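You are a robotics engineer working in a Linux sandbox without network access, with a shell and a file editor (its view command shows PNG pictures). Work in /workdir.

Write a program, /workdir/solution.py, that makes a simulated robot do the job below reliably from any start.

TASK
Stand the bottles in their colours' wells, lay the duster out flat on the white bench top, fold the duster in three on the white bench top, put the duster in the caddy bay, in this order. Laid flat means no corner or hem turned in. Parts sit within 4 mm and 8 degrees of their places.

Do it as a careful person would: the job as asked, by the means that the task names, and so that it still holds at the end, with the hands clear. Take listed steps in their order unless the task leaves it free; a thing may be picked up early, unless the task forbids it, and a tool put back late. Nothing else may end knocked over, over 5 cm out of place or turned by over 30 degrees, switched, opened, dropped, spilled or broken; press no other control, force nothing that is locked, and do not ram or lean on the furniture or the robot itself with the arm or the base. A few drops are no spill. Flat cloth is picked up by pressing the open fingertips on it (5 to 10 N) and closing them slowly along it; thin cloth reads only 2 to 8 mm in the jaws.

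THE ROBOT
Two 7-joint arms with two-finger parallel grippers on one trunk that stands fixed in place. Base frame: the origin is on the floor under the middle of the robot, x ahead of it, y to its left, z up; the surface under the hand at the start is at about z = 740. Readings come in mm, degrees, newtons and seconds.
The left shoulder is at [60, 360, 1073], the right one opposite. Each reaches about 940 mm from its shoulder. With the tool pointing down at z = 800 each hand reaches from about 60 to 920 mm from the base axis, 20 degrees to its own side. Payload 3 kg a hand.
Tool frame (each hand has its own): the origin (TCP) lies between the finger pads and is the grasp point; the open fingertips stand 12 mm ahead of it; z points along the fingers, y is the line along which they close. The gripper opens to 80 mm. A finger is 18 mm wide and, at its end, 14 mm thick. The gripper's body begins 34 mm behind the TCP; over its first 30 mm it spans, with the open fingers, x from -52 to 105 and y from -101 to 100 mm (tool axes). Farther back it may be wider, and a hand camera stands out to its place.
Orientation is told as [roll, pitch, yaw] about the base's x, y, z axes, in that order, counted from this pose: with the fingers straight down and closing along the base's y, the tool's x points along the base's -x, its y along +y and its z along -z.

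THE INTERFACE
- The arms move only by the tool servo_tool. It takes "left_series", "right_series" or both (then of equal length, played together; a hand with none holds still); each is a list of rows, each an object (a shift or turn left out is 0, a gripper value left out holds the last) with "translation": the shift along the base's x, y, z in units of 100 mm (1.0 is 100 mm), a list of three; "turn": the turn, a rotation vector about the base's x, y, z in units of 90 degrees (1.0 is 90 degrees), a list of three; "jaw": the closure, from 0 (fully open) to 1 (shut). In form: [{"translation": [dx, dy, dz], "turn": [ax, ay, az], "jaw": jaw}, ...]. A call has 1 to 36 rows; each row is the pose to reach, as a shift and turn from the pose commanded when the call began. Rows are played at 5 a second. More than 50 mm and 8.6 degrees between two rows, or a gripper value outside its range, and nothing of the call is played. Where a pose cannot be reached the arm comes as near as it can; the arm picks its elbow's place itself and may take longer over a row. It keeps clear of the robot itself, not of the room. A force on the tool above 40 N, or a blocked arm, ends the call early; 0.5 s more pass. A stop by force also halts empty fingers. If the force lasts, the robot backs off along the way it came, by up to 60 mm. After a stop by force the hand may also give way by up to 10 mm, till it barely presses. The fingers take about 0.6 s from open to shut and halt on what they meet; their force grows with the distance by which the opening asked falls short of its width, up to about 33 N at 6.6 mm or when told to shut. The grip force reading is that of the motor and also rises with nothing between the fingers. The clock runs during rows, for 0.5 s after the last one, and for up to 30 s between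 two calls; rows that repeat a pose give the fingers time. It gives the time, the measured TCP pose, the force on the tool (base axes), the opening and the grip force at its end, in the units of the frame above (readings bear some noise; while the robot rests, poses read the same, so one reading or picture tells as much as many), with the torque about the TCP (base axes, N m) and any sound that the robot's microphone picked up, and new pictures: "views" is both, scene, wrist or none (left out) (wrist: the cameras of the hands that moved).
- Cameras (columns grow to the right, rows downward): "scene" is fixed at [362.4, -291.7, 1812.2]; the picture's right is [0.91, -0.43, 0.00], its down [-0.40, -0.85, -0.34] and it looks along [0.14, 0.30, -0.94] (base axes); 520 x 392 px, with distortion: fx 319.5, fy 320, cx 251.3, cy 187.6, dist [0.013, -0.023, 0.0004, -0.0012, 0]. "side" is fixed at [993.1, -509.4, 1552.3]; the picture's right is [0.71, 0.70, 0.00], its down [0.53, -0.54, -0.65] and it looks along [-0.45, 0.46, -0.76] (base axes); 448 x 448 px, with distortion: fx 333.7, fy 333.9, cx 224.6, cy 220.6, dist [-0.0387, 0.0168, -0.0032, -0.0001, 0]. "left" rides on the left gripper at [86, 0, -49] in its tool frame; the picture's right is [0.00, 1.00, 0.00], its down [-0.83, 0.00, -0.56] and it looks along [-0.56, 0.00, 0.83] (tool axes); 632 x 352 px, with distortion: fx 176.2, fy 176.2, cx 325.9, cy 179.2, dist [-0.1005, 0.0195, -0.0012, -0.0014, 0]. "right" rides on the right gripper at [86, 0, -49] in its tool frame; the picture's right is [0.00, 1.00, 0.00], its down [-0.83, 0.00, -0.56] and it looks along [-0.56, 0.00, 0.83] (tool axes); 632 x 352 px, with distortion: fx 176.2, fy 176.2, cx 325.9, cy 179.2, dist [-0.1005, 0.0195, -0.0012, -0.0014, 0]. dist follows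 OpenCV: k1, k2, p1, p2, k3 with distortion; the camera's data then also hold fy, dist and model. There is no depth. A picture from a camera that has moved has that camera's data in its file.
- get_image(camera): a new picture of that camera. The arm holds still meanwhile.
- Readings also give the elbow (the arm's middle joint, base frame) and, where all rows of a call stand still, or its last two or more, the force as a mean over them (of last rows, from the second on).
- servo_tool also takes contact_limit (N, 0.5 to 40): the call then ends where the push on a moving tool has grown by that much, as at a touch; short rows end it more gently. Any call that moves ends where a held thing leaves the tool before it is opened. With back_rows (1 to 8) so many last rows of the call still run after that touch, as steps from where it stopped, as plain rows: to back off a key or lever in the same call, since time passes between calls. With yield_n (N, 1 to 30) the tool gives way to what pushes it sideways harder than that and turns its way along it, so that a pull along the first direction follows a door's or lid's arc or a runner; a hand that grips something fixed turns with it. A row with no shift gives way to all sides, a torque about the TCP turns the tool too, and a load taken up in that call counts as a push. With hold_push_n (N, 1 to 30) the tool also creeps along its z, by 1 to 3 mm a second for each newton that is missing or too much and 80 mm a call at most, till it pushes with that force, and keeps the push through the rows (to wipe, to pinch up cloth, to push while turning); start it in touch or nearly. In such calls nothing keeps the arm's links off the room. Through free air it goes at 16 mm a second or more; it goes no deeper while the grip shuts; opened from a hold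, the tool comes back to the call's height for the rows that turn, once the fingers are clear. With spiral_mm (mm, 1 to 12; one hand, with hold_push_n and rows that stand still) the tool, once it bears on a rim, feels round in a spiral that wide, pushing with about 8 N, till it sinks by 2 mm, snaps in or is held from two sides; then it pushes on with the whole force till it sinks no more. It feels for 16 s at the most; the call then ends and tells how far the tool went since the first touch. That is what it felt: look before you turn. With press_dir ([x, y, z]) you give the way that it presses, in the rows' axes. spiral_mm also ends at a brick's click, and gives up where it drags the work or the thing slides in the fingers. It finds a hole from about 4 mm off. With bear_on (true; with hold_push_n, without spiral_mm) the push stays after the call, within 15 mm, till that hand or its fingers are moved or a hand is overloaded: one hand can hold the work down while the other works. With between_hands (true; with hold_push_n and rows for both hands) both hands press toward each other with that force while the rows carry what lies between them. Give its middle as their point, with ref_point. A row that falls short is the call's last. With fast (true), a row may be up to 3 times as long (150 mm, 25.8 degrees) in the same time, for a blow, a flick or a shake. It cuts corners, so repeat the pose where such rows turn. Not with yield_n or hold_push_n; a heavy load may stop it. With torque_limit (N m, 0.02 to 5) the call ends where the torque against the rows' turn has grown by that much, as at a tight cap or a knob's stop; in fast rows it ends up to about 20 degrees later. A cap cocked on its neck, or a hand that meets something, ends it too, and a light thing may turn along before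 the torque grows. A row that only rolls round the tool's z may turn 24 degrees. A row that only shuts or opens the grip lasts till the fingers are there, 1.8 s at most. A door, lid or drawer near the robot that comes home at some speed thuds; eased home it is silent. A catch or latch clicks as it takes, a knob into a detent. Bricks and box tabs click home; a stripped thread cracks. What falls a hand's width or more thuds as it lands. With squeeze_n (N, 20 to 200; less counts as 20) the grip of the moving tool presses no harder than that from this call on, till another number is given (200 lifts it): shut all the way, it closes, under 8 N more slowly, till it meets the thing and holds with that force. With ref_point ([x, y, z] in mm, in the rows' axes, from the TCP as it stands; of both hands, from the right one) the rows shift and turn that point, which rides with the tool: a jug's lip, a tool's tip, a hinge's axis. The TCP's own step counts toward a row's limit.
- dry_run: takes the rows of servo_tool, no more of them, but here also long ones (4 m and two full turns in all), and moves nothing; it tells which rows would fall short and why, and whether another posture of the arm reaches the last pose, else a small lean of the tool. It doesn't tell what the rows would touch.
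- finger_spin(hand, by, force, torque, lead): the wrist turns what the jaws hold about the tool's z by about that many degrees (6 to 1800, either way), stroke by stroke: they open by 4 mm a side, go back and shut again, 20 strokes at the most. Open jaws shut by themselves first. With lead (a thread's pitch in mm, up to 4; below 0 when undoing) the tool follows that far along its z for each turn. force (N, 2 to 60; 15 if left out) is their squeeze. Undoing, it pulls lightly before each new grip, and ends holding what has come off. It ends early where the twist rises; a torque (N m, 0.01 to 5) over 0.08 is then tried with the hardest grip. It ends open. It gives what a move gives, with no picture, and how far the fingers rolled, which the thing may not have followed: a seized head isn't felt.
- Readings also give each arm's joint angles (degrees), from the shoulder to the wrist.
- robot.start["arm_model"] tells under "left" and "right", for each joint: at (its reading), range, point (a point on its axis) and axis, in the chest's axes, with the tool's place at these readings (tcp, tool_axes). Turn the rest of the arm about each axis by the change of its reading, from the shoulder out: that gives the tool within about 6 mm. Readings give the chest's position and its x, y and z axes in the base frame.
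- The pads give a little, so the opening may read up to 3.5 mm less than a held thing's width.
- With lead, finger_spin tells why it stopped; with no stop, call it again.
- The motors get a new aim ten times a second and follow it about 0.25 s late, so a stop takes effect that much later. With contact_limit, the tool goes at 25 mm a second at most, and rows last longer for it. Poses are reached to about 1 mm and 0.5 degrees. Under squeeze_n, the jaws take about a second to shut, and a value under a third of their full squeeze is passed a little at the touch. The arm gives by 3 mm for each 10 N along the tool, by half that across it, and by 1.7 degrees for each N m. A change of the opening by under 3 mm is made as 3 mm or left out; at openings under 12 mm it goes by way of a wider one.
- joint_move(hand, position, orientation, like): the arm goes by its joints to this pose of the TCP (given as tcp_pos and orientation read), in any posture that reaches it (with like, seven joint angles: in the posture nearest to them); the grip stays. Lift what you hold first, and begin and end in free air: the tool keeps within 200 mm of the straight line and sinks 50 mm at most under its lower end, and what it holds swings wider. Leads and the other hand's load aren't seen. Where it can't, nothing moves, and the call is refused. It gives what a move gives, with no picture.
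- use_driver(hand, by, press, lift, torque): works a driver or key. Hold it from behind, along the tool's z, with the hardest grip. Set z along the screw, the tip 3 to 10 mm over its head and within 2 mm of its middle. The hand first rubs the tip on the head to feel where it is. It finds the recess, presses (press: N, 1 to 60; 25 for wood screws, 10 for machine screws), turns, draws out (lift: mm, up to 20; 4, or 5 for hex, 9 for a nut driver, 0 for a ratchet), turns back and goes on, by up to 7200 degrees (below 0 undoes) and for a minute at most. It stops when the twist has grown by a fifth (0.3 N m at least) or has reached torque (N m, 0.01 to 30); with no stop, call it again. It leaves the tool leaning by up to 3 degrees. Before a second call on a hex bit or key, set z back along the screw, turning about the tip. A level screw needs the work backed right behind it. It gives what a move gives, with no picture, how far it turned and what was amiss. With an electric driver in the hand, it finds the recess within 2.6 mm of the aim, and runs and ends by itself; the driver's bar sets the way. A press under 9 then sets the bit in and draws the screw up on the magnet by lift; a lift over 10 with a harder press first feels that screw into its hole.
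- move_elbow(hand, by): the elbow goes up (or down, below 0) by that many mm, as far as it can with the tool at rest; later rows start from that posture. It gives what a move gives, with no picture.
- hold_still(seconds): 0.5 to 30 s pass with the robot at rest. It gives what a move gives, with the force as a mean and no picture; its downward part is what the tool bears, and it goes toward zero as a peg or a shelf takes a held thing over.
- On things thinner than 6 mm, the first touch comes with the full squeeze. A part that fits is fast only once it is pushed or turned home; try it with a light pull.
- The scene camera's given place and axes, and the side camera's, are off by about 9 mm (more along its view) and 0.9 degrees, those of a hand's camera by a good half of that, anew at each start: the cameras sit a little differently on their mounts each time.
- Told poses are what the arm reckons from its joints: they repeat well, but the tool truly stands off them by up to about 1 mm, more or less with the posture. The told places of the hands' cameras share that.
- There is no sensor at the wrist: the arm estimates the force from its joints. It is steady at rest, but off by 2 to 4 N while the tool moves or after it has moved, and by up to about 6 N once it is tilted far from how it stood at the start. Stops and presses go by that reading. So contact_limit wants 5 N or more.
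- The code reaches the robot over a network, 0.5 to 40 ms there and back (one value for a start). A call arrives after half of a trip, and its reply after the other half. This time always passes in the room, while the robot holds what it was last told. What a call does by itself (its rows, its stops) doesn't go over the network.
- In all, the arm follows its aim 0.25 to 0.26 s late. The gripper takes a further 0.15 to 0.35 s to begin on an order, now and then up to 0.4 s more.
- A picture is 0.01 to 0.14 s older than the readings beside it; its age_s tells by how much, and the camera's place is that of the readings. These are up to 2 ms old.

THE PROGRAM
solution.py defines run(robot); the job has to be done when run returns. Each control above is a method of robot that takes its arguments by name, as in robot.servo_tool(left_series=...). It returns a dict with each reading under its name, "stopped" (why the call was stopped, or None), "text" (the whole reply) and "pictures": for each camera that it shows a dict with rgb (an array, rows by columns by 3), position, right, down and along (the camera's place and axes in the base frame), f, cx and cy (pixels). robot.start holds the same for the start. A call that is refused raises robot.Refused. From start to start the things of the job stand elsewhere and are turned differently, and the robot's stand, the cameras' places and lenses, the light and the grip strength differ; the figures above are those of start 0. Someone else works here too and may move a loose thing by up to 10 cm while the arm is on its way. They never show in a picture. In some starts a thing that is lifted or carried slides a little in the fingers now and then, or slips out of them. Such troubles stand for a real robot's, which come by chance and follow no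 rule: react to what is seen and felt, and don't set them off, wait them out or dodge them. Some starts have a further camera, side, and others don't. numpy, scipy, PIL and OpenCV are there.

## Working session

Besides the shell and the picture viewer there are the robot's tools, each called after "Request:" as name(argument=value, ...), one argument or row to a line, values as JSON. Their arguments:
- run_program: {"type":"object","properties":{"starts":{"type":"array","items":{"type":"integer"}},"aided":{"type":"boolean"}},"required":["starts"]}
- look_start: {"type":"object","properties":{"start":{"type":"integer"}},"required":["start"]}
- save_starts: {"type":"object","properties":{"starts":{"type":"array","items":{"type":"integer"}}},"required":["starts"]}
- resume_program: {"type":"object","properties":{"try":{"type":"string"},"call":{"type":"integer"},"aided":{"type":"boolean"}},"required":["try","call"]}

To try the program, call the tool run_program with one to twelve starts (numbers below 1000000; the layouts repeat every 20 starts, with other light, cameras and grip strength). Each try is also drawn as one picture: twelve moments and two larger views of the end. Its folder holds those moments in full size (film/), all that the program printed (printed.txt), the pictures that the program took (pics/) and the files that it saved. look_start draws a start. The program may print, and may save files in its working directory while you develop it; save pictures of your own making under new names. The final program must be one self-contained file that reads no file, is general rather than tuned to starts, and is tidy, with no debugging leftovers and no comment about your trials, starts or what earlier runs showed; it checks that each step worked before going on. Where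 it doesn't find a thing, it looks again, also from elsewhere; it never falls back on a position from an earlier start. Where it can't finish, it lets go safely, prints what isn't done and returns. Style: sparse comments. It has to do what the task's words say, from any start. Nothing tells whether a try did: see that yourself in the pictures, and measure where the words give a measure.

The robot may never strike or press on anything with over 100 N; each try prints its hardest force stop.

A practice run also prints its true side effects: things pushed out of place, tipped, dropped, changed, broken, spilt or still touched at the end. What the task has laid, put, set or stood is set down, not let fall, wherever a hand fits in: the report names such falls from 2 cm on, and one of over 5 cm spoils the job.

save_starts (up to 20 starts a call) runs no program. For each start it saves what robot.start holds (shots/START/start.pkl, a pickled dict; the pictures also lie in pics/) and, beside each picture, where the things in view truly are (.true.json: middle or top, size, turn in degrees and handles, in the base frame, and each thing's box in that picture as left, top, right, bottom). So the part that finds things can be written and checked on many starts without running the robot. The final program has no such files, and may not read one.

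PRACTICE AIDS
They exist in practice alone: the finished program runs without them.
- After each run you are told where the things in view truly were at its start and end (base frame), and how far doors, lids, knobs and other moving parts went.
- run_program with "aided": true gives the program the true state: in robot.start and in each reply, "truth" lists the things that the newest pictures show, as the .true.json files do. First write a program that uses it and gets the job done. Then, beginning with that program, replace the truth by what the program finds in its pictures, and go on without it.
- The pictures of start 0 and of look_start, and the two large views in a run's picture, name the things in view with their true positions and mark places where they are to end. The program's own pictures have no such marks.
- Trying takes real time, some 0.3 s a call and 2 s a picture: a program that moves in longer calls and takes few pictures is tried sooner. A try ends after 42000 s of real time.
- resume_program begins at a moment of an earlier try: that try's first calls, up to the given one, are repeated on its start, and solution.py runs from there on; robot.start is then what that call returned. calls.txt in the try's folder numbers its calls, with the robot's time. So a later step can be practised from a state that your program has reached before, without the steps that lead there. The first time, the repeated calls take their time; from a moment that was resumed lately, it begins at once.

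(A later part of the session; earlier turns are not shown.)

```bash
cd /workdir; python3 -c "
import pickle,json,glob
for s in range(20):
    d=pickle.load(open(f'shots/{s}/start.pkl','rb'))
    print('---',s,d['left_tcp_pos'],d['right_tcp_pos'],d['chest position'],{c:(p['rgb'].shape[:2],p['f']) for c,p in d['pictures'].items()}, d['pictures']['scene']['position'])
    seen={}
    for f in glob.glob(f'shots/{s}/pics/*.true.json'):
        j=json.load(open(f))
        for t in (j if isinstance(j,list) else j.get('things',j)):
            seen[t['name']]={k:v for k,v in t.items() if k not in('box','name')}
    for k in sorted(seen): print('   ',k,seen[k])
"
```

```text
--- 0 [624.1, 277.6, 1036.7] [579.9, -190.6, 1007.8] [-0.1, -0.2, 1073.0] {'scene': ((392, 520), 319.5), 'right': ((352, 632), 176.2), 'left': ((352, 632), 176.2), 'side': ((448, 448), 333.7)} [ 362.4 -291.7 1812.2]
    air freshener bottle {'centre': [607.0, 210.0, 818.0], 'size': [47.0, 47.0, 156.0], 'yaw': 55.0, 'tilt': 0, 'foot_top_z': [740.0, 896.0]}
    bath cleaner bottle {'centre': [735.0, 175.0, 818.0], 'size': [47.0, 47.0, 156.0], 'yaw': -12.0, 'tilt': 0, 'foot_top_z': [740.0, 896.0]}
    caddy {'centre': [575.0, -400.0, 767.0], 'size': [225.0, 320.0, 54.0], 'yaw': -90.0, 'tilt': 0, 'foot_top_z': [740.0, 794.0]}
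    caddy bay {'top': [575.0, -363.0, 744.0], 'size': [140.0, 310.0], 'yaw': -90.0}
    caddy leaflet {'centre': [902.0, 17.0, 873.0], 'size': [420.0, 193.0, 265.0], 'yaw': -85.0, 'tilt': 0, 'foot_top_z': [740.0, 1005.0]}
    duster {'centre': [498.0, 61.0, 756.0], 'corners': [[598.0, -12.0, 742.0], [557.0, 117.0, 744.0], [383.0, 126.0, 749.0], [421.0, -22.0, 744.0]], 'top_z': 790.0, 'own_corners': [[530.0, 73.0, 742.0], [598.0, -12.0, 742.0], [473.0, -46.0, 751.0], [394.0, 107.0, 746.0]], 'lies_open': 0.44}
    glass cleaner bottle {'centre': [425.0, 234.0, 818.0], 'size': [47.0, 47.0, 156.0], 'yaw': 104.0, 'tilt': 0, 'foot_top_z': [740.0, 896.0]}
    white bench top {'top': [745.0, -100.0, 740.0], 'size': [1280.0, 730.0], 'yaw': -90.0}
    wood polish bottle {'centre': [765.0, 369.0, 818.0], 'size': [47.0, 47.0, 156.0], 'yaw': 138.0, 'tilt': 0, 'foot_top_z': [740.0, 896.0]}
--- 1 [411.8, 330.7, 1017.0] [479.1, -75.3, 1022.6] [0.0, -0.1, 1073.0] {'scene': ((392, 520), 412.2), 'right': ((352, 632), 176.2), 'left': ((352, 632), 176.2), 'side': ((448, 448), 386.4)} [ 249.3 -176.9 1734.3]
    air freshener bottle {'centre': [667.0, 337.0, 818.0], 'size': [47.0, 47.0, 156.0], 'yaw': 178.0, 'tilt': 0, 'foot_top_z': [740.0, 896.0]}
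    bath cleaner bottle {'centre': [477.0, 352.0, 818.0], 'size': [47.0, 47.0, 156.0], 'yaw': 158.0, 'tilt': 0, 'foot_top_z': [740.0, 896.0]}
    caddy {'centre': [475.0, -300.0, 767.0], 'size': [225.0, 320.0, 54.0], 'yaw': -90.0, 'tilt': 0, 'foot_top_z': [740.0, 794.0]}
    caddy bay {'top': [475.0, -263.0, 744.0], 'size': [140.0, 310.0], 'yaw': -90.0}
    caddy leaflet {'centre': [865.0, 61.0, 873.0], 'size': [420.0, 193.0, 265.0], 'yaw': -100.0, 'tilt': 0, 'foot_top_z': [740.0, 1005.0]}
    duster {'centre': [403.0, 171.0, 755.0], 'corners': [[496.0, 93.0, 742.0], [419.0, 252.0, 744.0], [288.0, 226.0, 745.0], [345.0, 80.0, 748.0]], 'top_z': 788.0, 'own_corners': [[428.0, 177.0, 742.0], [496.0, 93.0, 742.0], [377.0, 67.0, 742.0], [307.0, 194.0, 745.0]], 'lies_open': 0.44}
    glass cleaner bottle {'centre': [575.0, 196.0, 818.0], 'size': [47.0, 47.0, 156.0], 'yaw': 151.0, 'tilt': 0, 'foot_top_z': [740.0, 896.0]}
    white bench top {'top': [645.0, 0.0, 740.0], 'size': [1280.0, 730.0], 'yaw': -90.0}
    wood polish bottle {'centre': [572.0, 358.0, 818.0], 'size': [47.0, 47.0, 156.0], 'yaw': 162.0, 'tilt': 0, 'foot_top_z': [740.0, 896.0]}
--- 2 [463.3, 287.9, 1065.5] [479.3, -73.7, 1020.1] [0.0, 0.1, 1072.9] {'scene': ((392, 520), 544.5), 'right': ((352, 632), 176.2), 'left': ((352, 632), 176.2), 'side': ((448, 448), 583.1)} [ 753.1 -303.3 2084.5]
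    air freshener bottle {'centre': [557.0, 301.0, 818.0], 'size': [47.0, 47.0, 156.0], 'yaw': -166.0, 'tilt': 0, 'foot_top_z': [740.0, 896.0]}
    bath cleaner bottle {'centre': [542.0, 171.0, 818.0], 'size': [47.0, 47.0, 156.0], 'yaw': -104.0, 'tilt': 0, 'foot_top_z': [740.0, 896.0]}
    caddy {'centre': [425.0, -350.0, 767.0], 'size': [225.0, 320.0, 54.0], 'yaw': -90.0, 'tilt': 0, 'foot_top_z': [740.0, 794.0]}
    caddy bay {'top': [425.0, -313.0, 744.0], 'size': [140.0, 310.0], 'yaw': -90.0}
    caddy leaflet {'centre': [729.0, 11.0, 873.0], 'size': [420.0, 193.0, 265.0], 'yaw': -87.0, 'tilt': 0, 'foot_top_z': [740.0, 1005.0]}
    duster {'centre': [400.0, 155.0, 755.0], 'corners': [[492.0, 68.0, 742.0], [426.0, 237.0, 745.0], [292.0, 234.0, 747.0], [342.0, 47.0, 753.0]], 'top_z': 790.0, 'own_corners': [[434.0, 161.0, 742.0], [492.0, 68.0, 742.0], [352.0, 41.0, 750.0], [299.0, 214.0, 749.0]], 'lies_open': 0.48}
    glass cleaner bottle {'centre': [462.0, 288.0, 818.0], 'size': [47.0, 47.0, 156.0], 'yaw': -7.0, 'tilt': 0, 'foot_top_z': [740.0, 896.0]}
    white bench top {'top': [595.0, -50.0, 740.0], 'size': [1280.0, 730.0], 'yaw': -90.0}
    wood polish bottle {'centre': [417.0, 384.0, 818.0], 'size': [47.0, 47.0, 156.0], 'yaw': 104.0, 'tilt': 0, 'foot_top_z': [740.0, 896.0]}
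--- 3 [553.9, 337.3, 1069.5] [666.5, -195.8, 1002.9] [-0.1, 0.2, 1072.9] {'scene': ((392, 520), 475.5), 'right': ((352, 632), 176.2), 'left': ((352, 632), 176.2), 'side': ((448, 448), 487.6)} [  83.9  -12.1 1851.4]
    air freshener bottle {'centre': [640.0, 155.0, 818.0], 'size': [47.0, 47.0, 156.0], 'yaw': -7.0, 'tilt': 0, 'foot_top_z': [740.0, 896.0]}
    bath cleaner bottle {'centre': [463.0, 292.0, 818.0], 'size': [47.0, 47.0, 156.0], 'yaw': 82.0, 'tilt': 0, 'foot_top_z': [740.0, 896.0]}
    caddy {'centre': [425.0, -400.0, 767.0], 'size': [225.0, 320.0, 54.0], 'yaw': -90.0, 'tilt': 0, 'foot_top_z': [740.0, 794.0]}
    caddy bay {'top': [425.0, -363.0, 744.0], 'size': [140.0, 310.0], 'yaw': -90.0}
    caddy leaflet {'centre': [768.0, -122.0, 873.0], 'size': [420.0, 193.0, 265.0], 'yaw': -101.0, 'tilt': 0, 'foot_top_z': [740.0, 1005.0]}
    duster {'centre': [385.0, 106.0, 755.0], 'corners': [[493.0, 65.0, 742.0], [428.0, 170.0, 750.0], [261.0, 120.0, 753.0], [373.0, -2.0, 757.0]], 'top_z': 787.0, 'own_corners': [[400.0, 152.0, 742.0], [493.0, 65.0, 742.0], [396.0, -5.0, 759.0], [280.0, 101.0, 750.0]], 'lies_open': 0.41}
    glass cleaner bottle {'centre': [556.0, 366.0, 818.0], 'size': [47.0, 47.0, 156.0], 'yaw': 119.0, 'tilt': 0, 'foot_top_z': [740.0, 896.0]}
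    white bench top {'top': [595.0, -100.0, 740.0], 'size': [1280.0, 730.0], 'yaw': -90.0}
    wood polish bottle {'centre': [276.0, 349.0, 818.0], 'size': [47.0, 47.0, 156.0], 'yaw': 154.0, 'tilt': 0, 'foot_top_z': [740.0, 896.0]}
--- 4 [471.7, 256.8, 1086.4] [502.2, -207.4, 1015.6] [0.0, 0.0, 1073.0] {'scene': ((392, 520), 373.4), 'right': ((352, 632), 176.2), 'left': ((352, 632), 176.2), 'side': ((448, 448), 583.1)} [ 307.6 -184.2 1822.5]
    air freshener bottle {'centre': [655.0, 430.0, 818.0], 'size': [47.0, 47.0, 156.0], 'yaw': 36.0, 'tilt': 0, 'foot_top_z': [740.0, 896.0]}
    bath cleaner bottle {'centre': [679.0, 150.0, 818.0], 'size': [47.0, 47.0, 156.0], 'yaw': -29.0, 'tilt': 0, 'foot_top_z': [740.0, 896.0]}
    caddy {'centre': [575.0, -400.0, 767.0], 'size': [225.0, 320.0, 54.0], 'yaw': -90.0, 'tilt': 0, 'foot_top_z': [740.0, 794.0]}
    caddy bay {'top': [575.0, -363.0, 744.0], 'size': [140.0, 310.0], 'yaw': -90.0}
    duster {'centre': [534.0, 66.0, 754.0], 'corners': [[622.0, -21.0, 742.0], [604.0, 113.0, 745.0], [431.0, 155.0, 753.0], [473.0, -39.0, 744.0]], 'top_z': 787.0, 'own_corners': [[572.0, 70.0, 742.0], [622.0, -21.0, 742.0], [483.0, -46.0, 744.0], [437.0, 151.0, 742.0]], 'lies_open': 0.49}
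    glass cleaner bottle {'centre': [560.0, 253.0, 818.0], 'size': [47.0, 47.0, 156.0], 'yaw': 144.0, 'tilt': 0, 'foot_top_z': [740.0, 896.0]}
    white bench top {'top': [745.0, -100.0, 740.0], 'size': [1280.0, 730.0], 'yaw': -90.0}
    wood polish bottle {'centre': [772.0, 218.0, 818.0], 'size': [47.0, 47.0, 156.0], 'yaw': 73.0, 'tilt': 0, 'foot_top_z': [740.0, 896.0]}
--- 5 [474.9, 242.9, 998.0] [651.7, -225.7, 1035.9] [-0.1, 0.1, 1073.1] {'scene': ((392, 520), 376.9), 'right': ((352, 632), 176.2), 'left': ((352, 632), 176.2), 'side': ((448, 448), 517.5)} [ 427.  -285.7 1758.5]
    air freshener bottle {'centre': [554.0, 375.0, 818.0], 'size': [47.0, 47.0, 156.0], 'yaw': 136.0, 'tilt': 0, 'foot_top_z': [740.0, 896.0]}
    bath cleaner bottle {'centre': [736.0, 193.0, 818.0], 'size': [47.0, 47.0, 156.0], 'yaw': -5.0, 'tilt': 0, 'foot_top_z': [740.0, 896.0]}
    caddy {'centre': [575.0, -350.0, 767.0], 'size': [225.0, 320.0, 54.0], 'yaw': -90.0, 'tilt': 0, 'foot_top_z': [740.0, 794.0]}
    caddy bay {'top': [575.0, -313.0, 744.0], 'size': [140.0, 310.0], 'yaw': -90.0}
    caddy leaflet {'centre': [982.0, -138.0, 873.0], 'size': [420.0, 193.0, 265.0], 'yaw': -84.0, 'tilt': 0, 'foot_top_z': [740.0, 1005.0]}
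    duster {'centre': [498.0, 157.0, 755.0], 'corners': [[591.0, 76.0, 742.0], [532.0, 225.0, 743.0], [387.0, 233.0, 748.0], [441.0, 40.0, 742.0]], 'top_z': 790.0, 'own_corners': [[524.0, 152.0, 742.0], [591.0, 76.0, 742.0], [441.0, 40.0, 742.0], [390.0, 212.0, 748.0]], 'lies_open': 0.46}
    glass cleaner bottle {'centre': [846.0, 174.0, 818.0], 'size': [47.0, 47.0, 156.0], 'yaw': 12.0, 'tilt': 0, 'foot_top_z': [740.0, 896.0]}
    white bench top {'top': [745.0, -50.0, 740.0], 'size': [1280.0, 730.0], 'yaw': -90.0}
    wood polish bottle {'centre': [820.0, 306.0, 818.0], 'size': [47.0, 47.0, 156.0], 'yaw': 50.0, 'tilt': 0, 'foot_top_z': [740.0, 896.0]}
--- 6 [482.0, 348.5, 1011.3] [554.8, -126.2, 989.6] [0.1, -0.0, 1073.0] {'scene': ((392, 520), 367.4), 'right': ((352, 632), 176.2), 'left': ((352, 632), 176.2), 'side': ((448, 448), 583.1)} [ 248.6 -306.8 1762. ]
    air freshener bottle {'centre': [490.0, 305.0, 818.0], 'size': [47.0, 47.0, 156.0], 'yaw': -178.0, 'tilt': 0, 'foot_top_z': [740.0, 896.0]}
    bath cleaner bottle {'centre': [570.0, 158.0, 818.0], 'size': [47.0, 47.0, 156.0], 'yaw': -136.0, 'tilt': 0, 'foot_top_z': [740.0, 896.0]}
    caddy {'centre': [475.0, -350.0, 767.0], 'size': [225.0, 320.0, 54.0], 'yaw': -90.0, 'tilt': 0, 'foot_top_z': [740.0, 794.0]}
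    caddy bay {'top': [475.0, -313.0, 744.0], 'size': [140.0, 310.0], 'yaw': -90.0}
    caddy leaflet {'centre': [871.0, 15.0, 873.0], 'size': [420.0, 193.0, 265.0], 'yaw': -84.0, 'tilt': 0, 'foot_top_z': [740.0, 1005.0]}
    duster {'centre': [395.0, 160.0, 757.0], 'corners': [[485.0, 80.0, 742.0], [439.0, 223.0, 742.0], [293.0, 238.0, 744.0], [308.0, 93.0, 746.0]], 'top_z': 795.0, 'own_corners': [[416.0, 168.0, 742.0], [485.0, 80.0, 742.0], [358.0, 66.0, 743.0], [295.0, 215.0, 748.0]], 'lies_open': 0.43}
    glass cleaner bottle {'centre': [374.0, 302.0, 818.0], 'size': [47.0, 47.0, 156.0], 'yaw': -76.0, 'tilt': 0, 'foot_top_z': [740.0, 896.0]}
    white bench top {'top': [645.0, -50.0, 740.0], 'size': [1280.0, 730.0], 'yaw': -90.0}
    wood polish bottle {'centre': [755.0, 327.0, 818.0], 'size': [47.0, 47.0, 156.0], 'yaw': -61.0, 'tilt': 0, 'foot_top_z': [740.0, 896.0]}
--- 7 [442.4, 335.4, 1010.9] [657.3, -158.3, 1015.7] [-0.1, 0.2, 1073.0] {'scene': ((392, 520), 392.0), 'right': ((352, 632), 176.2), 'left': ((352, 632), 176.2), 'side': ((448, 448), 398.7)} [ 559.  -231.4 1797.1]
    air freshener bottle {'centre': [523.0, 370.0, 818.0], 'size': [47.0, 47.0, 156.0], 'yaw': 148.0, 'tilt': 0, 'foot_top_z': [740.0, 896.0]}
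    bath cleaner bottle {'centre': [643.0, 189.0, 818.0], 'size': [47.0, 47.0, 156.0], 'yaw': -6.0, 'tilt': 0, 'foot_top_z': [740.0, 896.0]}
    caddy {'centre': [475.0, -300.0, 767.0], 'size': [225.0, 320.0, 54.0], 'yaw': -90.0, 'tilt': 0, 'foot_top_z': [740.0, 794.0]}
    caddy bay {'top': [475.0, -263.0, 744.0], 'size': [140.0, 310.0], 'yaw': -90.0}
    caddy leaflet {'centre': [847.0, 65.0, 873.0], 'size': [420.0, 193.0, 265.0], 'yaw': -102.0, 'tilt': 0, 'foot_top_z': [740.0, 1005.0]}
    duster {'centre': [409.0, 160.0, 755.0], 'corners': [[506.0, 81.0, 742.0], [468.0, 217.0, 745.0], [301.0, 249.0, 754.0], [346.0, 51.0, 742.0]], 'top_z': 786.0, 'own_corners': [[436.0, 164.0, 742.0], [506.0, 81.0, 742.0], [346.0, 51.0, 742.0], [302.0, 247.0, 742.0]], 'lies_open': 0.49}
    glass cleaner bottle {'centre': [438.0, 410.0, 818.0], 'size': [47.0, 47.0, 156.0], 'yaw': -13.0, 'tilt': 0, 'foot_top_z': [740.0, 896.0]}
    white bench top {'top': [645.0, 0.0, 740.0], 'size': [1280.0, 730.0], 'yaw': -90.0}
    wood polish bottle {'centre': [559.0, 279.0, 818.0], 'size': [47.0, 47.0, 156.0], 'yaw': 169.0, 'tilt': 0, 'foot_top_z': [740.0, 896.0]}
--- 8 [570.8, 292.3, 1021.9] [526.3, -192.0, 999.2] [-0.1, 0.1, 1073.0] {'scene': ((392, 520), 544.5), 'right': ((352, 632), 176.2), 'left': ((352, 632), 176.2), 'side': ((448, 448), 375.3)} [ 399.   912.4 1814.5]
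    air freshener bottle {'centre': [678.0, 252.0, 818.0], 'size': [47.0, 47.0, 156.0], 'yaw': 51.0, 'tilt': 0, 'foot_top_z': [740.0, 896.0]}
    bath cleaner bottle {'centre': [801.0, 349.0, 818.0], 'size': [47.0, 47.0, 156.0], 'yaw': -156.0, 'tilt': 0, 'foot_top_z': [740.0, 896.0]}
    caddy {'centre': [625.0, -400.0, 767.0], 'size': [225.0, 320.0, 54.0], 'yaw': -90.0, 'tilt': 0, 'foot_top_z': [740.0, 794.0]}
    caddy bay {'top': [625.0, -363.0, 744.0], 'size': [140.0, 310.0], 'yaw': -90.0}
    duster {'centre': [573.0, 108.0, 755.0], 'corners': [[671.0, 48.0, 742.0], [589.0, 181.0, 744.0], [449.0, 140.0, 744.0], [567.0, -18.0, 742.0]], 'top_z': 788.0, 'own_corners': [[589.0, 142.0, 742.0], [671.0, 48.0, 742.0], [567.0, -18.0, 742.0], [459.0, 121.0, 748.0]], 'lies_open': 0.44}
    glass cleaner bottle {'centre': [546.0, 293.0, 818.0], 'size': [47.0, 47.0, 156.0], 'yaw': -12.0, 'tilt': 0, 'foot_top_z': [740.0, 896.0]}
    white bench top {'top': [795.0, -100.0, 740.0], 'size': [1280.0, 730.0], 'yaw': -90.0}
    wood polish bottle {'centre': [567.0, 383.0, 818.0], 'size': [47.0, 47.0, 156.0], 'yaw': 20.0, 'tilt': 0, 'foot_top_z': [740.0, 896.0]}
--- 9 [593.0, 235.1, 1047.9] [578.9, -267.4, 1079.8] [0.1, 0.1, 1072.9] {'scene': ((392, 520), 319.8), 'right': ((352, 632), 176.2), 'left': ((352, 632), 176.2), 'side': ((448, 448), 402.9)} [ 643.2 -313.3 1780.5]
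    air freshener bottle {'centre': [597.0, 226.0, 818.0], 'size': [47.0, 47.0, 156.0], 'yaw': -107.0, 'tilt': 0, 'foot_top_z': [740.0, 896.0]}
    bath cleaner bottle {'centre': [655.0, 85.0, 818.0], 'size': [47.0, 47.0, 156.0], 'yaw': -100.0, 'tilt': 0, 'foot_top_z': [740.0, 896.0]}
    caddy {'centre': [475.0, -450.0, 767.0], 'size': [225.0, 320.0, 54.0], 'yaw': -90.0, 'tilt': 0, 'foot_top_z': [740.0, 794.0]}
    caddy bay {'top': [475.0, -413.0, 744.0], 'size': [140.0, 310.0], 'yaw': -90.0}
    caddy leaflet {'centre': [846.0, -229.0, 873.0], 'size': [420.0, 193.0, 265.0], 'yaw': -90.0, 'tilt': 0, 'foot_top_z': [740.0, 1005.0]}
    duster {'centre': [386.0, 21.0, 756.0], 'corners': [[482.0, -56.0, 742.0], [448.0, 67.0, 744.0], [275.0, 94.0, 745.0], [307.0, -63.0, 744.0]], 'top_z': 790.0, 'own_corners': [[416.0, 23.0, 745.0], [482.0, -56.0, 742.0], [348.0, -88.0, 742.0], [286.0, 74.0, 748.0]], 'lies_open': 0.45}
    glass cleaner bottle {'centre': [586.0, -53.0, 818.0], 'size': [47.0, 47.0, 156.0], 'yaw': -8.0, 'tilt': 0, 'foot_top_z': [740.0, 896.0]}
    white bench top {'top': [645.0, -150.0, 740.0], 'size': [1280.0, 730.0], 'yaw': -90.0}
    wood polish bottle {'centre': [423.0, 304.0, 818.0], 'size': [47.0, 47.0, 156.0], 'yaw': 22.0, 'tilt': 0, 'foot_top_z': [740.0, 896.0]}
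--- 10 [658.9, 142.8, 1025.6] [581.5, -284.8, 1078.7] [-0.1, -0.2, 1073.0] {'scene': ((392, 520), 423.8), 'right': ((352, 632), 176.2), 'left': ((352, 632), 176.2), 'side': ((448, 448), 436.6)} [ 362.9 -228.9 1776.8]
< truncated lines 100-102 >
...5.0, 320.0, 54.0], 'yaw': -90.0, 'tilt': 0, 'foot_top_z': [740.0, 794.0]}
    caddy bay {'top': [525.0, -413.0, 744.0], 'size': [140.0, 310.0], 'yaw': -90.0}
    caddy leaflet {'centre': [924.0, -96.0, 873.0], 'size': [420.0, 193.0, 265.0], 'yaw': -95.0, 'tilt': 0, 'foot_top_z': [740.0, 1005.0]}
    duster {'centre': [468.0, 105.0, 755.0], 'corners': [[571.0, 31.0, 742.0], [512.0, 158.0, 766.0], [347.0, 171.0, 745.0], [407.0, 1.0, 746.0]], 'top_z': 787.0, 'own_corners': [[498.0, 114.0, 742.0], [571.0, 31.0, 742.0], [429.0, -8.0, 742.0], [361.0, 152.0, 747.0]], 'lies_open': 0.46}
    glass cleaner bottle {'centre': [549.0, 233.0, 818.0], 'size': [47.0, 47.0, 156.0], 'yaw': -3.0, 'tilt': 0, 'foot_top_z': [740.0, 896.0]}
    white bench top {'top': [695.0, -150.0, 740.0], 'size': [1280.0, 730.0], 'yaw': -90.0}
    wood polish bottle {'centre': [590.0, 145.0, 818.0], 'size': [47.0, 47.0, 156.0], 'yaw': -68.0, 'tilt': 0, 'foot_top_z': [740.0, 896.0]}
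--- 11 [500.1, 334.3, 1023.4] [406.8, -57.0, 1054.3] [-0.2, 0.2, 1072.9] {'scene': ((392, 520), 542.2), 'right': ((352, 632), 176.2), 'left': ((352, 632), 176.2), 'side': ((448, 448), 583.1)} [ 141.5 -109.9 1804.3]
    air freshener bottle {'centre': [447.0, 352.0, 818.0], 'size': [47.0, 47.0, 156.0], 'yaw': -42.0, 'tilt': 0, 'foot_top_z': [740.0, 896.0]}
    bath cleaner bottle {'centre': [502.0, 230.0, 818.0], 'size': [47.0, 47.0, 156.0], 'yaw': 71.0, 'tilt': 0, 'foot_top_z': [740.0, 896.0]}
    caddy {'centre': [425.0, -300.0, 767.0], 'size': [225.0, 320.0, 54.0], 'yaw': -90.0, 'tilt': 0, 'foot_top_z': [740.0, 794.0]}
    caddy bay {'top': [425.0, -263.0, 744.0], 'size': [140.0, 310.0], 'yaw': -90.0}
    caddy leaflet {'centre': [757.0, -30.0, 873.0], 'size': [420.0, 193.0, 265.0], 'yaw': -102.0, 'tilt': 0, 'foot_top_z': [740.0, 1005.0]}
    duster {'centre': [334.0, 175.0, 754.0], 'corners': [[434.0, 99.0, 742.0], [365.0, 242.0, 743.0], [219.0, 247.0, 753.0], [267.0, 57.0, 742.0]], 'top_z': 787.0, 'own_corners': [[362.0, 176.0, 742.0], [434.0, 99.0, 742.0], [267.0, 57.0, 742.0], [236.0, 226.0, 749.0]], 'lies_open': 0.48}
    glass cleaner bottle {'centre': [327.0, 363.0, 818.0], 'size': [47.0, 47.0, 156.0], 'yaw': -76.0, 'tilt': 0, 'foot_top_z': [740.0, 896.0]}
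    white bench top {'top': [595.0, 0.0, 740.0], 'size': [1280.0, 730.0], 'yaw': -90.0}
    wood polish bottle {'centre': [531.0, 332.0, 818.0], 'size': [47.0, 47.0, 156.0], 'yaw': -161.0, 'tilt': 0, 'foot_top_z': [740.0, 896.0]}
--- 12 [649.3, 193.5, 1033.7] [565.3, -281.6, 1001.8] [-0.0, 0.3, 1073.1] {'scene': ((392, 520), 391.1), 'right': ((352, 632), 176.2), 'left': ((352, 632), 176.2), 'side': ((448, 448), 411.0)} [ 254.7 -201.8 1839. ]
    air freshener bottle {'centre': [736.0, 241.0, 818.0], 'size': [47.0, 47.0, 156.0], 'yaw': -145.0, 'tilt': 0, 'foot_top_z': [740.0, 896.0]}
    bath cleaner bottle {'centre': [606.0, 44.0, 818.0], 'size': [47.0, 47.0, 156.0], 'yaw': 46.0, 'tilt': 0, 'foot_top_z': [740.0, 896.0]}
    caddy {'centre': [525.0, -450.0, 767.0], 'size': [225.0, 320.0, 54.0], 'yaw': -90.0, 'tilt': 0, 'foot_top_z': [740.0, 794.0]}
    caddy bay {'top': [525.0, -413.0, 744.0], 'size': [140.0, 310.0], 'yaw': -90.0}
    caddy leaflet {'centre': [911.0, -226.0, 873.0], 'size': [420.0, 193.0, 265.0], 'yaw': -88.0, 'tilt': 0, 'foot_top_z': [740.0, 1005.0]}
    duster {'centre': [506.0, -7.0, 756.0], 'corners': [[612.0, -66.0, 745.0], [550.0, 58.0, 746.0], [414.0, 69.0, 748.0], [427.0, -116.0, 742.0]], 'top_z': 792.0, 'own_corners': [[508.0, 12.0, 742.0], [612.0, -66.0, 745.0], [427.0, -116.0, 742.0], [422.0, 40.0, 751.0]], 'lies_open': 0.44}
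    glass cleaner bottle {'centre': [539.0, 233.0, 818.0], 'size': [47.0, 47.0, 156.0], 'yaw': 73.0, 'tilt': 0, 'foot_top_z': [740.0, 896.0]}
    white bench top {'top': [695.0, -150.0, 740.0], 'size': [1280.0, 730.0], 'yaw': -90.0}
    wood polish bottle {'centre': [375.0, 305.0, 818.0], 'size': [47.0, 47.0, 156.0], 'yaw': 122.0, 'tilt': 0, 'foot_top_z': [740.0, 896.0]}
--- 13 [511.9, 300.4, 1048.8] [666.5, -187.9, 1004.4] [0.1, 0.1, 1073.1] {'scene': ((392, 520), 342.5), 'right': ((352, 632), 176.2), 'left': ((352, 632), 176.2), 'side': ((448, 448), 382.7)} [ 461.3 -209.8 1818.5]
    air freshener bottle {'centre': [596.0, 270.0, 818.0], 'size': [47.0, 47.0, 156.0], 'yaw': -74.0, 'tilt': 0, 'foot_top_z': [740.0, 896.0]}
    bath cleaner bottle {'centre': [486.0, 406.0, 818.0], 'size': [47.0, 47.0, 156.0], 'yaw': 85.0, 'tilt': 0, 'foot_top_z': [740.0, 896.0]}
    caddy {'centre': [425.0, -400.0, 767.0], 'size': [225.0, 320.0, 54.0], 'yaw': -90.0, 'tilt': 0, 'foot_top_z': [740.0, 794.0]}
    caddy bay {'top': [425.0, -363.0, 744.0], 'size': [140.0, 310.0], 'yaw': -90.0}
    caddy leaflet {'centre': [738.0, -209.0, 873.0], 'size': [420.0, 193.0, 265.0], 'yaw': -82.0, 'tilt': 0, 'foot_top_z': [740.0, 1005.0]}
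    duster {'centre': [362.0, 47.0, 755.0], 'corners': [[452.0, -39.0, 744.0], [416.0, 102.0, 744.0], [254.0, 115.0, 744.0], [280.0, -24.0, 744.0]], 'top_z': 789.0, 'own_corners': [[392.0, 46.0, 743.0], [452.0, -39.0, 744.0], [336.0, -47.0, 742.0], [262.0, 98.0, 751.0]], 'lies_open': 0.44}
    glass cleaner bottle {'centre': [394.0, 397.0, 818.0], 'size': [47.0, 47.0, 156.0], 'yaw': 15.0, 'tilt': 0, 'foot_top_z': [740.0, 896.0]}
    white bench top {'top': [595.0, -100.0, 740.0], 'size': [1280.0, 730.0], 'yaw': -90.0}
    wood polish bottle {'centre': [738.0, 207.0, 818.0], 'size': [47.0, 47.0, 156.0], 'yaw': -18.0, 'tilt': 0, 'foot_top_z': [740.0, 896.0]}
--- 14 [292.4, 710.1, 997.0] [591.3, -147.7, 1024.9] [0.0, 0.1, 1073.1] {'scene': ((392, 520), 368.5), 'right': ((352, 632), 176.2), 'left': ((352, 632), 176.2), 'side': ((448, 448), 583.1)} [ 275.8 -126.5 1848.7]
    address label {'centre': [485.0, 975.0, 815.0], 'size': [76.0, 114.0, 0.0], 'yaw': -90.0, 'tilt': 0, 'foot_top_z': [814.0, 816.0]}
    air freshener bottle {'centre': [443.0, 402.0, 818.0], 'size': [47.0, 47.0, 156.0], 'yaw': 13.0, 'tilt': 0, 'foot_top_z': [740.0, 896.0]}
    bath cleaner bottle {'centre': [678.0, 294.0, 818.0], 'size': [47.0, 47.0, 156.0], 'yaw': 91.0, 'tilt': 0, 'foot_top_z': [740.0, 896.0]}
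    caddy {'centre': [525.0, -300.0, 767.0], 'size': [225.0, 320.0, 54.0], 'yaw': -90.0, 'tilt': 0, 'foot_top_z': [740.0, 794.0]}
    caddy bay {'top': [525.0, -263.0, 744.0], 'size': [140.0, 310.0], 'yaw': -90.0}
    caddy leaflet {'centre': [899.0, 48.0, 873.0], 'size': [420.0, 193.0, 265.0], 'yaw': -104.0, 'tilt': 0, 'foot_top_z': [740.0, 1005.0]}
    duster {'centre': [450.0, 167.0, 757.0], 'corners': [[527.0, 190.0, 742.0], [356.0, 243.0, 744.0], [371.0, 99.0, 743.0], [548.0, 95.0, 742.0]], 'top_z': 794.0, 'own_corners': [[473.0, 179.0, 743.0], [548.0, 95.0, 742.0], [421.0, 68.0, 745.0], [361.0, 220.0, 748.0]], 'lies_open': 0.41}
    glass cleaner bottle {'centre': [567.0, 467.0, 818.0], 'size': [47.0, 47.0, 156.0], 'yaw': 15.0, 'tilt': 0, 'foot_top_z': [740.0, 896.0]}
    label feeder {'centre': [511.0, 975.0, 777.0], 'size': [120.0, 118.0, 75.0], 'yaw': -90.0, 'tilt': 0, 'foot_top_z': [740.0, 815.0]}
    white bench top {'top': [695.0, 0.0, 740.0], 'size': [1280.0, 730.0], 'yaw': -90.0}
    wood polish bottle {'centre': [825.0, 348.0, 818.0], 'size': [47.0, 47.0, 156.0], 'yaw': 26.0, 'tilt': 0, 'foot_top_z': [740.0, 896.0]}
--- 15 [622.4, 316.6, 1067.7] [571.6, -187.5, 1015.9] [0.0, 0.0, 1072.9] {'scene': ((392, 520), 344.2), 'right': ((352, 632), 176.2), 'left': ((352, 632), 176.2), 'side': ((448, 448), 409.9)} [ 435.3 -232.7 1800.3]
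    air freshener bottle {'centre': [401.0, 354.0, 818.0], 'size': [47.0, 47.0, 156.0], 'yaw': -165.0, 'tilt': 0, 'foot_top_z': [740.0, 896.0]}
    bath cleaner bottle {'centre': [709.0, 202.0, 818.0], 'size': [47.0, 47.0, 156.0], 'yaw': 172.0, 'tilt': 0, 'foot_top_z': [740.0, 896.0]}
    caddy {'centre': [475.0, -350.0, 767.0], 'size': [225.0, 320.0, 54.0], 'yaw': -90.0, 'tilt': 0, 'foot_top_z': [740.0, 794.0]}
    caddy bay {'top': [475.0, -313.0, 744.0], 'size': [140.0, 310.0], 'yaw': -90.0}
    caddy leaflet {'centre': [837.0, -136.0, 873.0], 'size': [420.0, 193.0, 265.0], 'yaw': -100.0, 'tilt': 0, 'foot_top_z': [740.0, 1005.0]}
    duster {'centre': [420.0, 162.0, 755.0], 'corners': [[526.0, 97.0, 742.0], [426.0, 247.0, 744.0], [298.0, 208.0, 745.0], [371.0, 57.0, 749.0]], 'top_z': 791.0, 'own_corners': [[451.0, 169.0, 742.0], [526.0, 97.0, 742.0], [404.0, 49.0, 743.0], [309.0, 189.0, 748.0]], 'lies_open': 0.46}
    glass cleaner bottle {'centre': [630.0, 417.0, 818.0], 'size': [47.0, 47.0, 156.0], 'yaw': -8.0, 'tilt': 0, 'foot_top_z': [740.0, 896.0]}
    white bench top {'top': [645.0, -50.0, 740.0], 'size': [1280.0, 730.0], 'yaw': -90.0}
    wood polish bottle {'centre': [492.0, 295.0, 818.0], 'size': [47.0, 47.0, 156.0], 'yaw': -65.0, 'tilt': 0, 'foot_top_z': [740.0, 896.0]}
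--- 16 [482.4, 189.1, 1045.3] [573.5, -221.7, 1037.5] [-0.2, -0.2, 1073.0] {'scene': ((392, 520), 350.0), 'right': ((352, 632), 176.2), 'left': ((352, 632), 176.2), 'side': ((448, 448), 361.2)} [ 586.  -285.7 1817.4]
    air freshener bottle {'centre': [874.0, 231.0, 818.0], 'size': [47.0, 47.0, 156.0], 'yaw': 177.0, 'tilt': 0, 'foot_top_z': [740.0, 896.0]}
    bath cleaner bottle {'centre': [619.0, 225.0, 818.0], 'size': [47.0, 47.0, 156.0], 'yaw': 110.0, 'tilt': 0, 'foot_top_z': [740.0, 896.0]}
    caddy {'centre': [525.0, -400.0, 767.0], 'size': [225.0, 320.0, 54.0], 'yaw': -90.0, 'tilt': 0, 'foot_top_z': [740.0, 794.0]}
    caddy bay {'top': [525.0, -363.0, 744.0], 'size': [140.0, 310.0], 'yaw': -90.0}
    caddy leaflet {'centre': [899.0, -192.0, 873.0], 'size': [420.0, 193.0, 265.0], 'yaw': -75.0, 'tilt': 0, 'foot_top_z': [740.0, 1005.0]}
    duster {'centre': [454.0, 60.0, 755.0], 'corners': [[545.0, -25.0, 742.0], [489.0, 124.0, 743.0], [347.0, 143.0, 745.0], [384.0, -32.0, 756.0]], 'top_z': 788.0, 'own_corners': [[477.0, 62.0, 742.0], [545.0, -25.0, 742.0], [403.0, -46.0, 755.0], [353.0, 121.0, 748.0]], 'lies_open': 0.45}
    glass cleaner bottle {'centre': [380.0, 334.0, 818.0], 'size': [47.0, 47.0, 156.0], 'yaw': -148.0, 'tilt': 0, 'foot_top_z': [740.0, 896.0]}
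    white bench top {'top': [695.0, -100.0, 740.0], 'size': [1280.0, 730.0], 'yaw': -90.0}
    wood polish bottle {'centre': [470.0, 312.0, 818.0], 'size': [47.0, 47.0, 156.0], 'yaw': -44.0, 'tilt': 0, 'foot_top_z': [740.0, 896.0]}
--- 17 [571.0, 313.3, 1012.1] [597.2, -201.5, 1037.2] [-0.1, -0.1, 1073.0] {'scene': ((392, 520), 389.2), 'right': ((352, 632), 176.2), 'left': ((352, 632), 176.2), 'side': ((448, 448), 522.9)} [ 321.5 -158.4 1830.7]
    air freshener bottle {'centre': [715.0, 360.0, 818.0], 'size': [47.0, 47.0, 156.0], 'yaw': -178.0, 'tilt': 0, 'foot_top_z': [740.0, 896.0]}
    bath cleaner bottle {'centre': [737.0, 263.0, 818.0], 'size': [47.0, 47.0, 156.0], 'yaw': 115.0, 'tilt': 0, 'foot_top_z': [740.0, 896.0]}
    caddy {'centre': [525.0, -350.0, 767.0], 'size': [225.0, 320.0, 54.0], 'yaw': -90.0, 'tilt': 0, 'foot_top_z': [740.0, 794.0]}
    caddy bay {'top': [525.0, -313.0, 744.0], 'size': [140.0, 310.0], 'yaw': -90.0}
    caddy leaflet {'centre': [849.0, -166.0, 873.0], 'size': [420.0, 193.0, 265.0], 'yaw': -97.0, 'tilt': 0, 'foot_top_z': [740.0, 1005.0]}
    duster {'centre': [522.0, 130.0, 756.0], 'corners': [[620.0, 51.0, 742.0], [587.0, 182.0, 746.0], [412.0, 201.0, 752.0], [453.0, 33.0, 761.0]], 'top_z': 789.0, 'own_corners': [[556.0, 141.0, 742.0], [620.0, 51.0, 742.0], [473.0, 20.0, 763.0], [423.0, 191.0, 742.0]], 'lies_open': 0.45}
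    glass cleaner bottle {'centre': [484.0, 456.0, 818.0], 'size': [47.0, 47.0, 156.0], 'yaw': -68.0, 'tilt': 0, 'foot_top_z': [740.0, 896.0]}
    white bench top {'top': [695.0, -50.0, 740.0], 'size': [1280.0, 730.0], 'yaw': -90.0}
    wood polish bottle {'centre': [624.0, 288.0, 818.0], 'size': [47.0, 47.0, 156.0], 'yaw': 175.0, 'tilt': 0, 'foot_top_z': [740.0, 896.0]}
--- 18 [589.2, 375.0, 1049.5] [568.9, -191.7, 1060.1] [-0.1, 0.0, 1073.0] {'scene': ((392, 520), 480.0), 'right': ((352, 632), 176.2), 'left': ((352, 632), 176.2), 'side': ((448, 448), 411.5)} [  84.5   54.1 1794.8]
    air freshener bottle {'centre': [653.0, 237.0, 818.0], 'size': [47.0, 47.0, 156.0], 'yaw': 63.0, 'tilt': 0, 'foot_top_z': [740.0, 896.0]}
    bath cleaner bottle {'centre': [670.0, 401.0, 818.0], 'size': [47.0, 47.0, 156.0], 'yaw': -149.0, 'tilt': 0, 'foot_top_z': [740.0, 896.0]}
    caddy {'centre': [425.0, -400.0, 767.0], 'size': [225.0, 320.0, 54.0], 'yaw': -90.0, 'tilt': 0, 'foot_top_z': [740.0, 794.0]}
    caddy bay {'top': [425.0, -363.0, 744.0], 'size': [140.0, 310.0], 'yaw': -90.0}
    caddy leaflet {'centre': [747.0, -106.0, 873.0], 'size': [420.0, 193.0, 265.0], 'yaw': -104.0, 'tilt': 0, 'foot_top_z': [740.0, 1005.0]}
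    duster {'centre': [353.0, 86.0, 753.0], 'corners': [[440.0, -5.0, 742.0], [417.0, 138.0, 743.0], [251.0, 170.0, 750.0], [279.0, -34.0, 742.0]], 'top_z': 787.0, 'own_corners': [[397.0, 83.0, 743.0], [440.0, -5.0, 742.0], [279.0, -34.0, 742.0], [263.0, 164.0, 742.0]], 'lies_open': 0.52}
    glass cleaner bottle {'centre': [457.0, 200.0, 818.0], 'size': [47.0, 47.0, 156.0], 'yaw': -142.0, 'tilt': 0, 'foot_top_z': [740.0, 896.0]}
    white bench top {'top': [595.0, -100.0, 740.0], 'size': [1280.0, 730.0], 'yaw': -90.0}
    wood polish bottle {'centre': [527.0, 292.0, 818.0], 'size': [47.0, 47.0, 156.0], 'yaw': 136.0, 'tilt': 0, 'foot_top_z': [740.0, 896.0]}
--- 19 [593.5, 266.4, 1090.4] [480.0, -231.3, 1024.0] [0.0, 0.1, 1073.0] {'scene': ((392, 520), 321.2), 'right': ((352, 632), 176.2), 'left': ((352, 632), 176.2), 'side': ((448, 448), 583.1)} [ 396.4 -266.7 1779. ]
    air freshener bottle {'centre': [385.0, 244.0, 818.0], 'size': [47.0, 47.0, 156.0], 'yaw': -123.0, 'tilt': 0, 'foot_top_z': [740.0, 896.0]}
    bath cleaner bottle {'centre': [512.0, 158.0, 818.0], 'size': [47.0, 47.0, 156.0], 'yaw': -90.0, 'tilt': 0, 'foot_top_z': [740.0, 896.0]}
    caddy {'centre': [475.0, -400.0, 767.0], 'size': [225.0, 320.0, 54.0], 'yaw': -90.0, 'tilt': 0, 'foot_top_z': [740.0, 794.0]}
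    caddy bay {'top': [475.0, -363.0, 744.0], 'size': [140.0, 310.0], 'yaw': -90.0}
    caddy leaflet {'centre': [794.0, -153.0, 873.0], 'size': [420.0, 193.0, 265.0], 'yaw': -78.0, 'tilt': 0, 'foot_top_z': [740.0, 1005.0]}
    duster {'centre': [388.0, 73.0, 756.0], 'corners': [[492.0, 2.0, 742.0], [445.0, 129.0, 743.0], [272.0, 138.0, 750.0], [309.0, -10.0, 745.0]], 'top_z': 790.0, 'own_corners': [[420.0, 82.0, 742.0], [492.0, 2.0, 742.0], [363.0, -29.0, 750.0], [285.0, 121.0, 745.0]], 'lies_open': 0.45}
    glass cleaner bottle {'centre': [584.0, 275.0, 818.0], 'size': [47.0, 47.0, 156.0], 'yaw': -162.0, 'tilt': 0, 'foot_top_z': [740.0, 896.0]}
    white bench top {'top': [645.0, -100.0, 740.0], 'size': [1280.0, 730.0], 'yaw': -90.0}
    wood polish bottle {'centre': [609.0, 152.0, 818.0], 'size': [47.0, 47.0, 156.0], 'yaw': -92.0, 'tilt': 0, 'foot_top_z': [740.0, 896.0]}
```

```bash
cd /workdir; mkdir -p v; cat > mont.py <<'E'
import sys,cv2,numpy as np
def mont(files,out,cols=4,scale=1.0,labels=None):
    ims=[cv2.imread(f) if isinstance(f,str) else f for f in files]
    ims=[cv2.resize(i,None,fx=scale,fy=scale,interpolation=cv2.INTER_AREA if scale<1 else cv2.INTER_CUBIC) for i in ims]
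    h=max(i.shape[0] for i in ims);w=max(i.shape[1] for i in ims)
    rows=(len(ims)+cols-1)//cols
    M=np.zeros((rows*h,cols*w,3),np.uint8)
    for k,i in enumerate(ims):
        i=i.copy()
        lab=labels[k] if labels else (files[k][-22:] if isinstance(files[k],str) else str(k))
        cv2.putText(i,lab,(2,12),0,0.4,(0,255,255),1)
        M[k//cols*h:k//cols*h+i.shape[0],k%cols*w:k%cols*w+i.shape[1]]=i
    cv2.imwrite(out,M)
if __name__=='__main__':
    mont(sys.argv[4:],sys.argv[1],int(sys.argv[2]),float(sys.argv[3]))
E
python3 mont.py v/a.png 4 0.9 $(for s in 0 1 2 3 4 5 6 7 8 9 10 11; do echo shots/$s/pics/000_scene.png; done)
python3 mont.py v/b.png 3 1 $(for s in 0 1 2 3 4 5 6 7 8 9 10 11; do echo shots/$s/pics/000_right.png; done)
```

```text
(no output)
```

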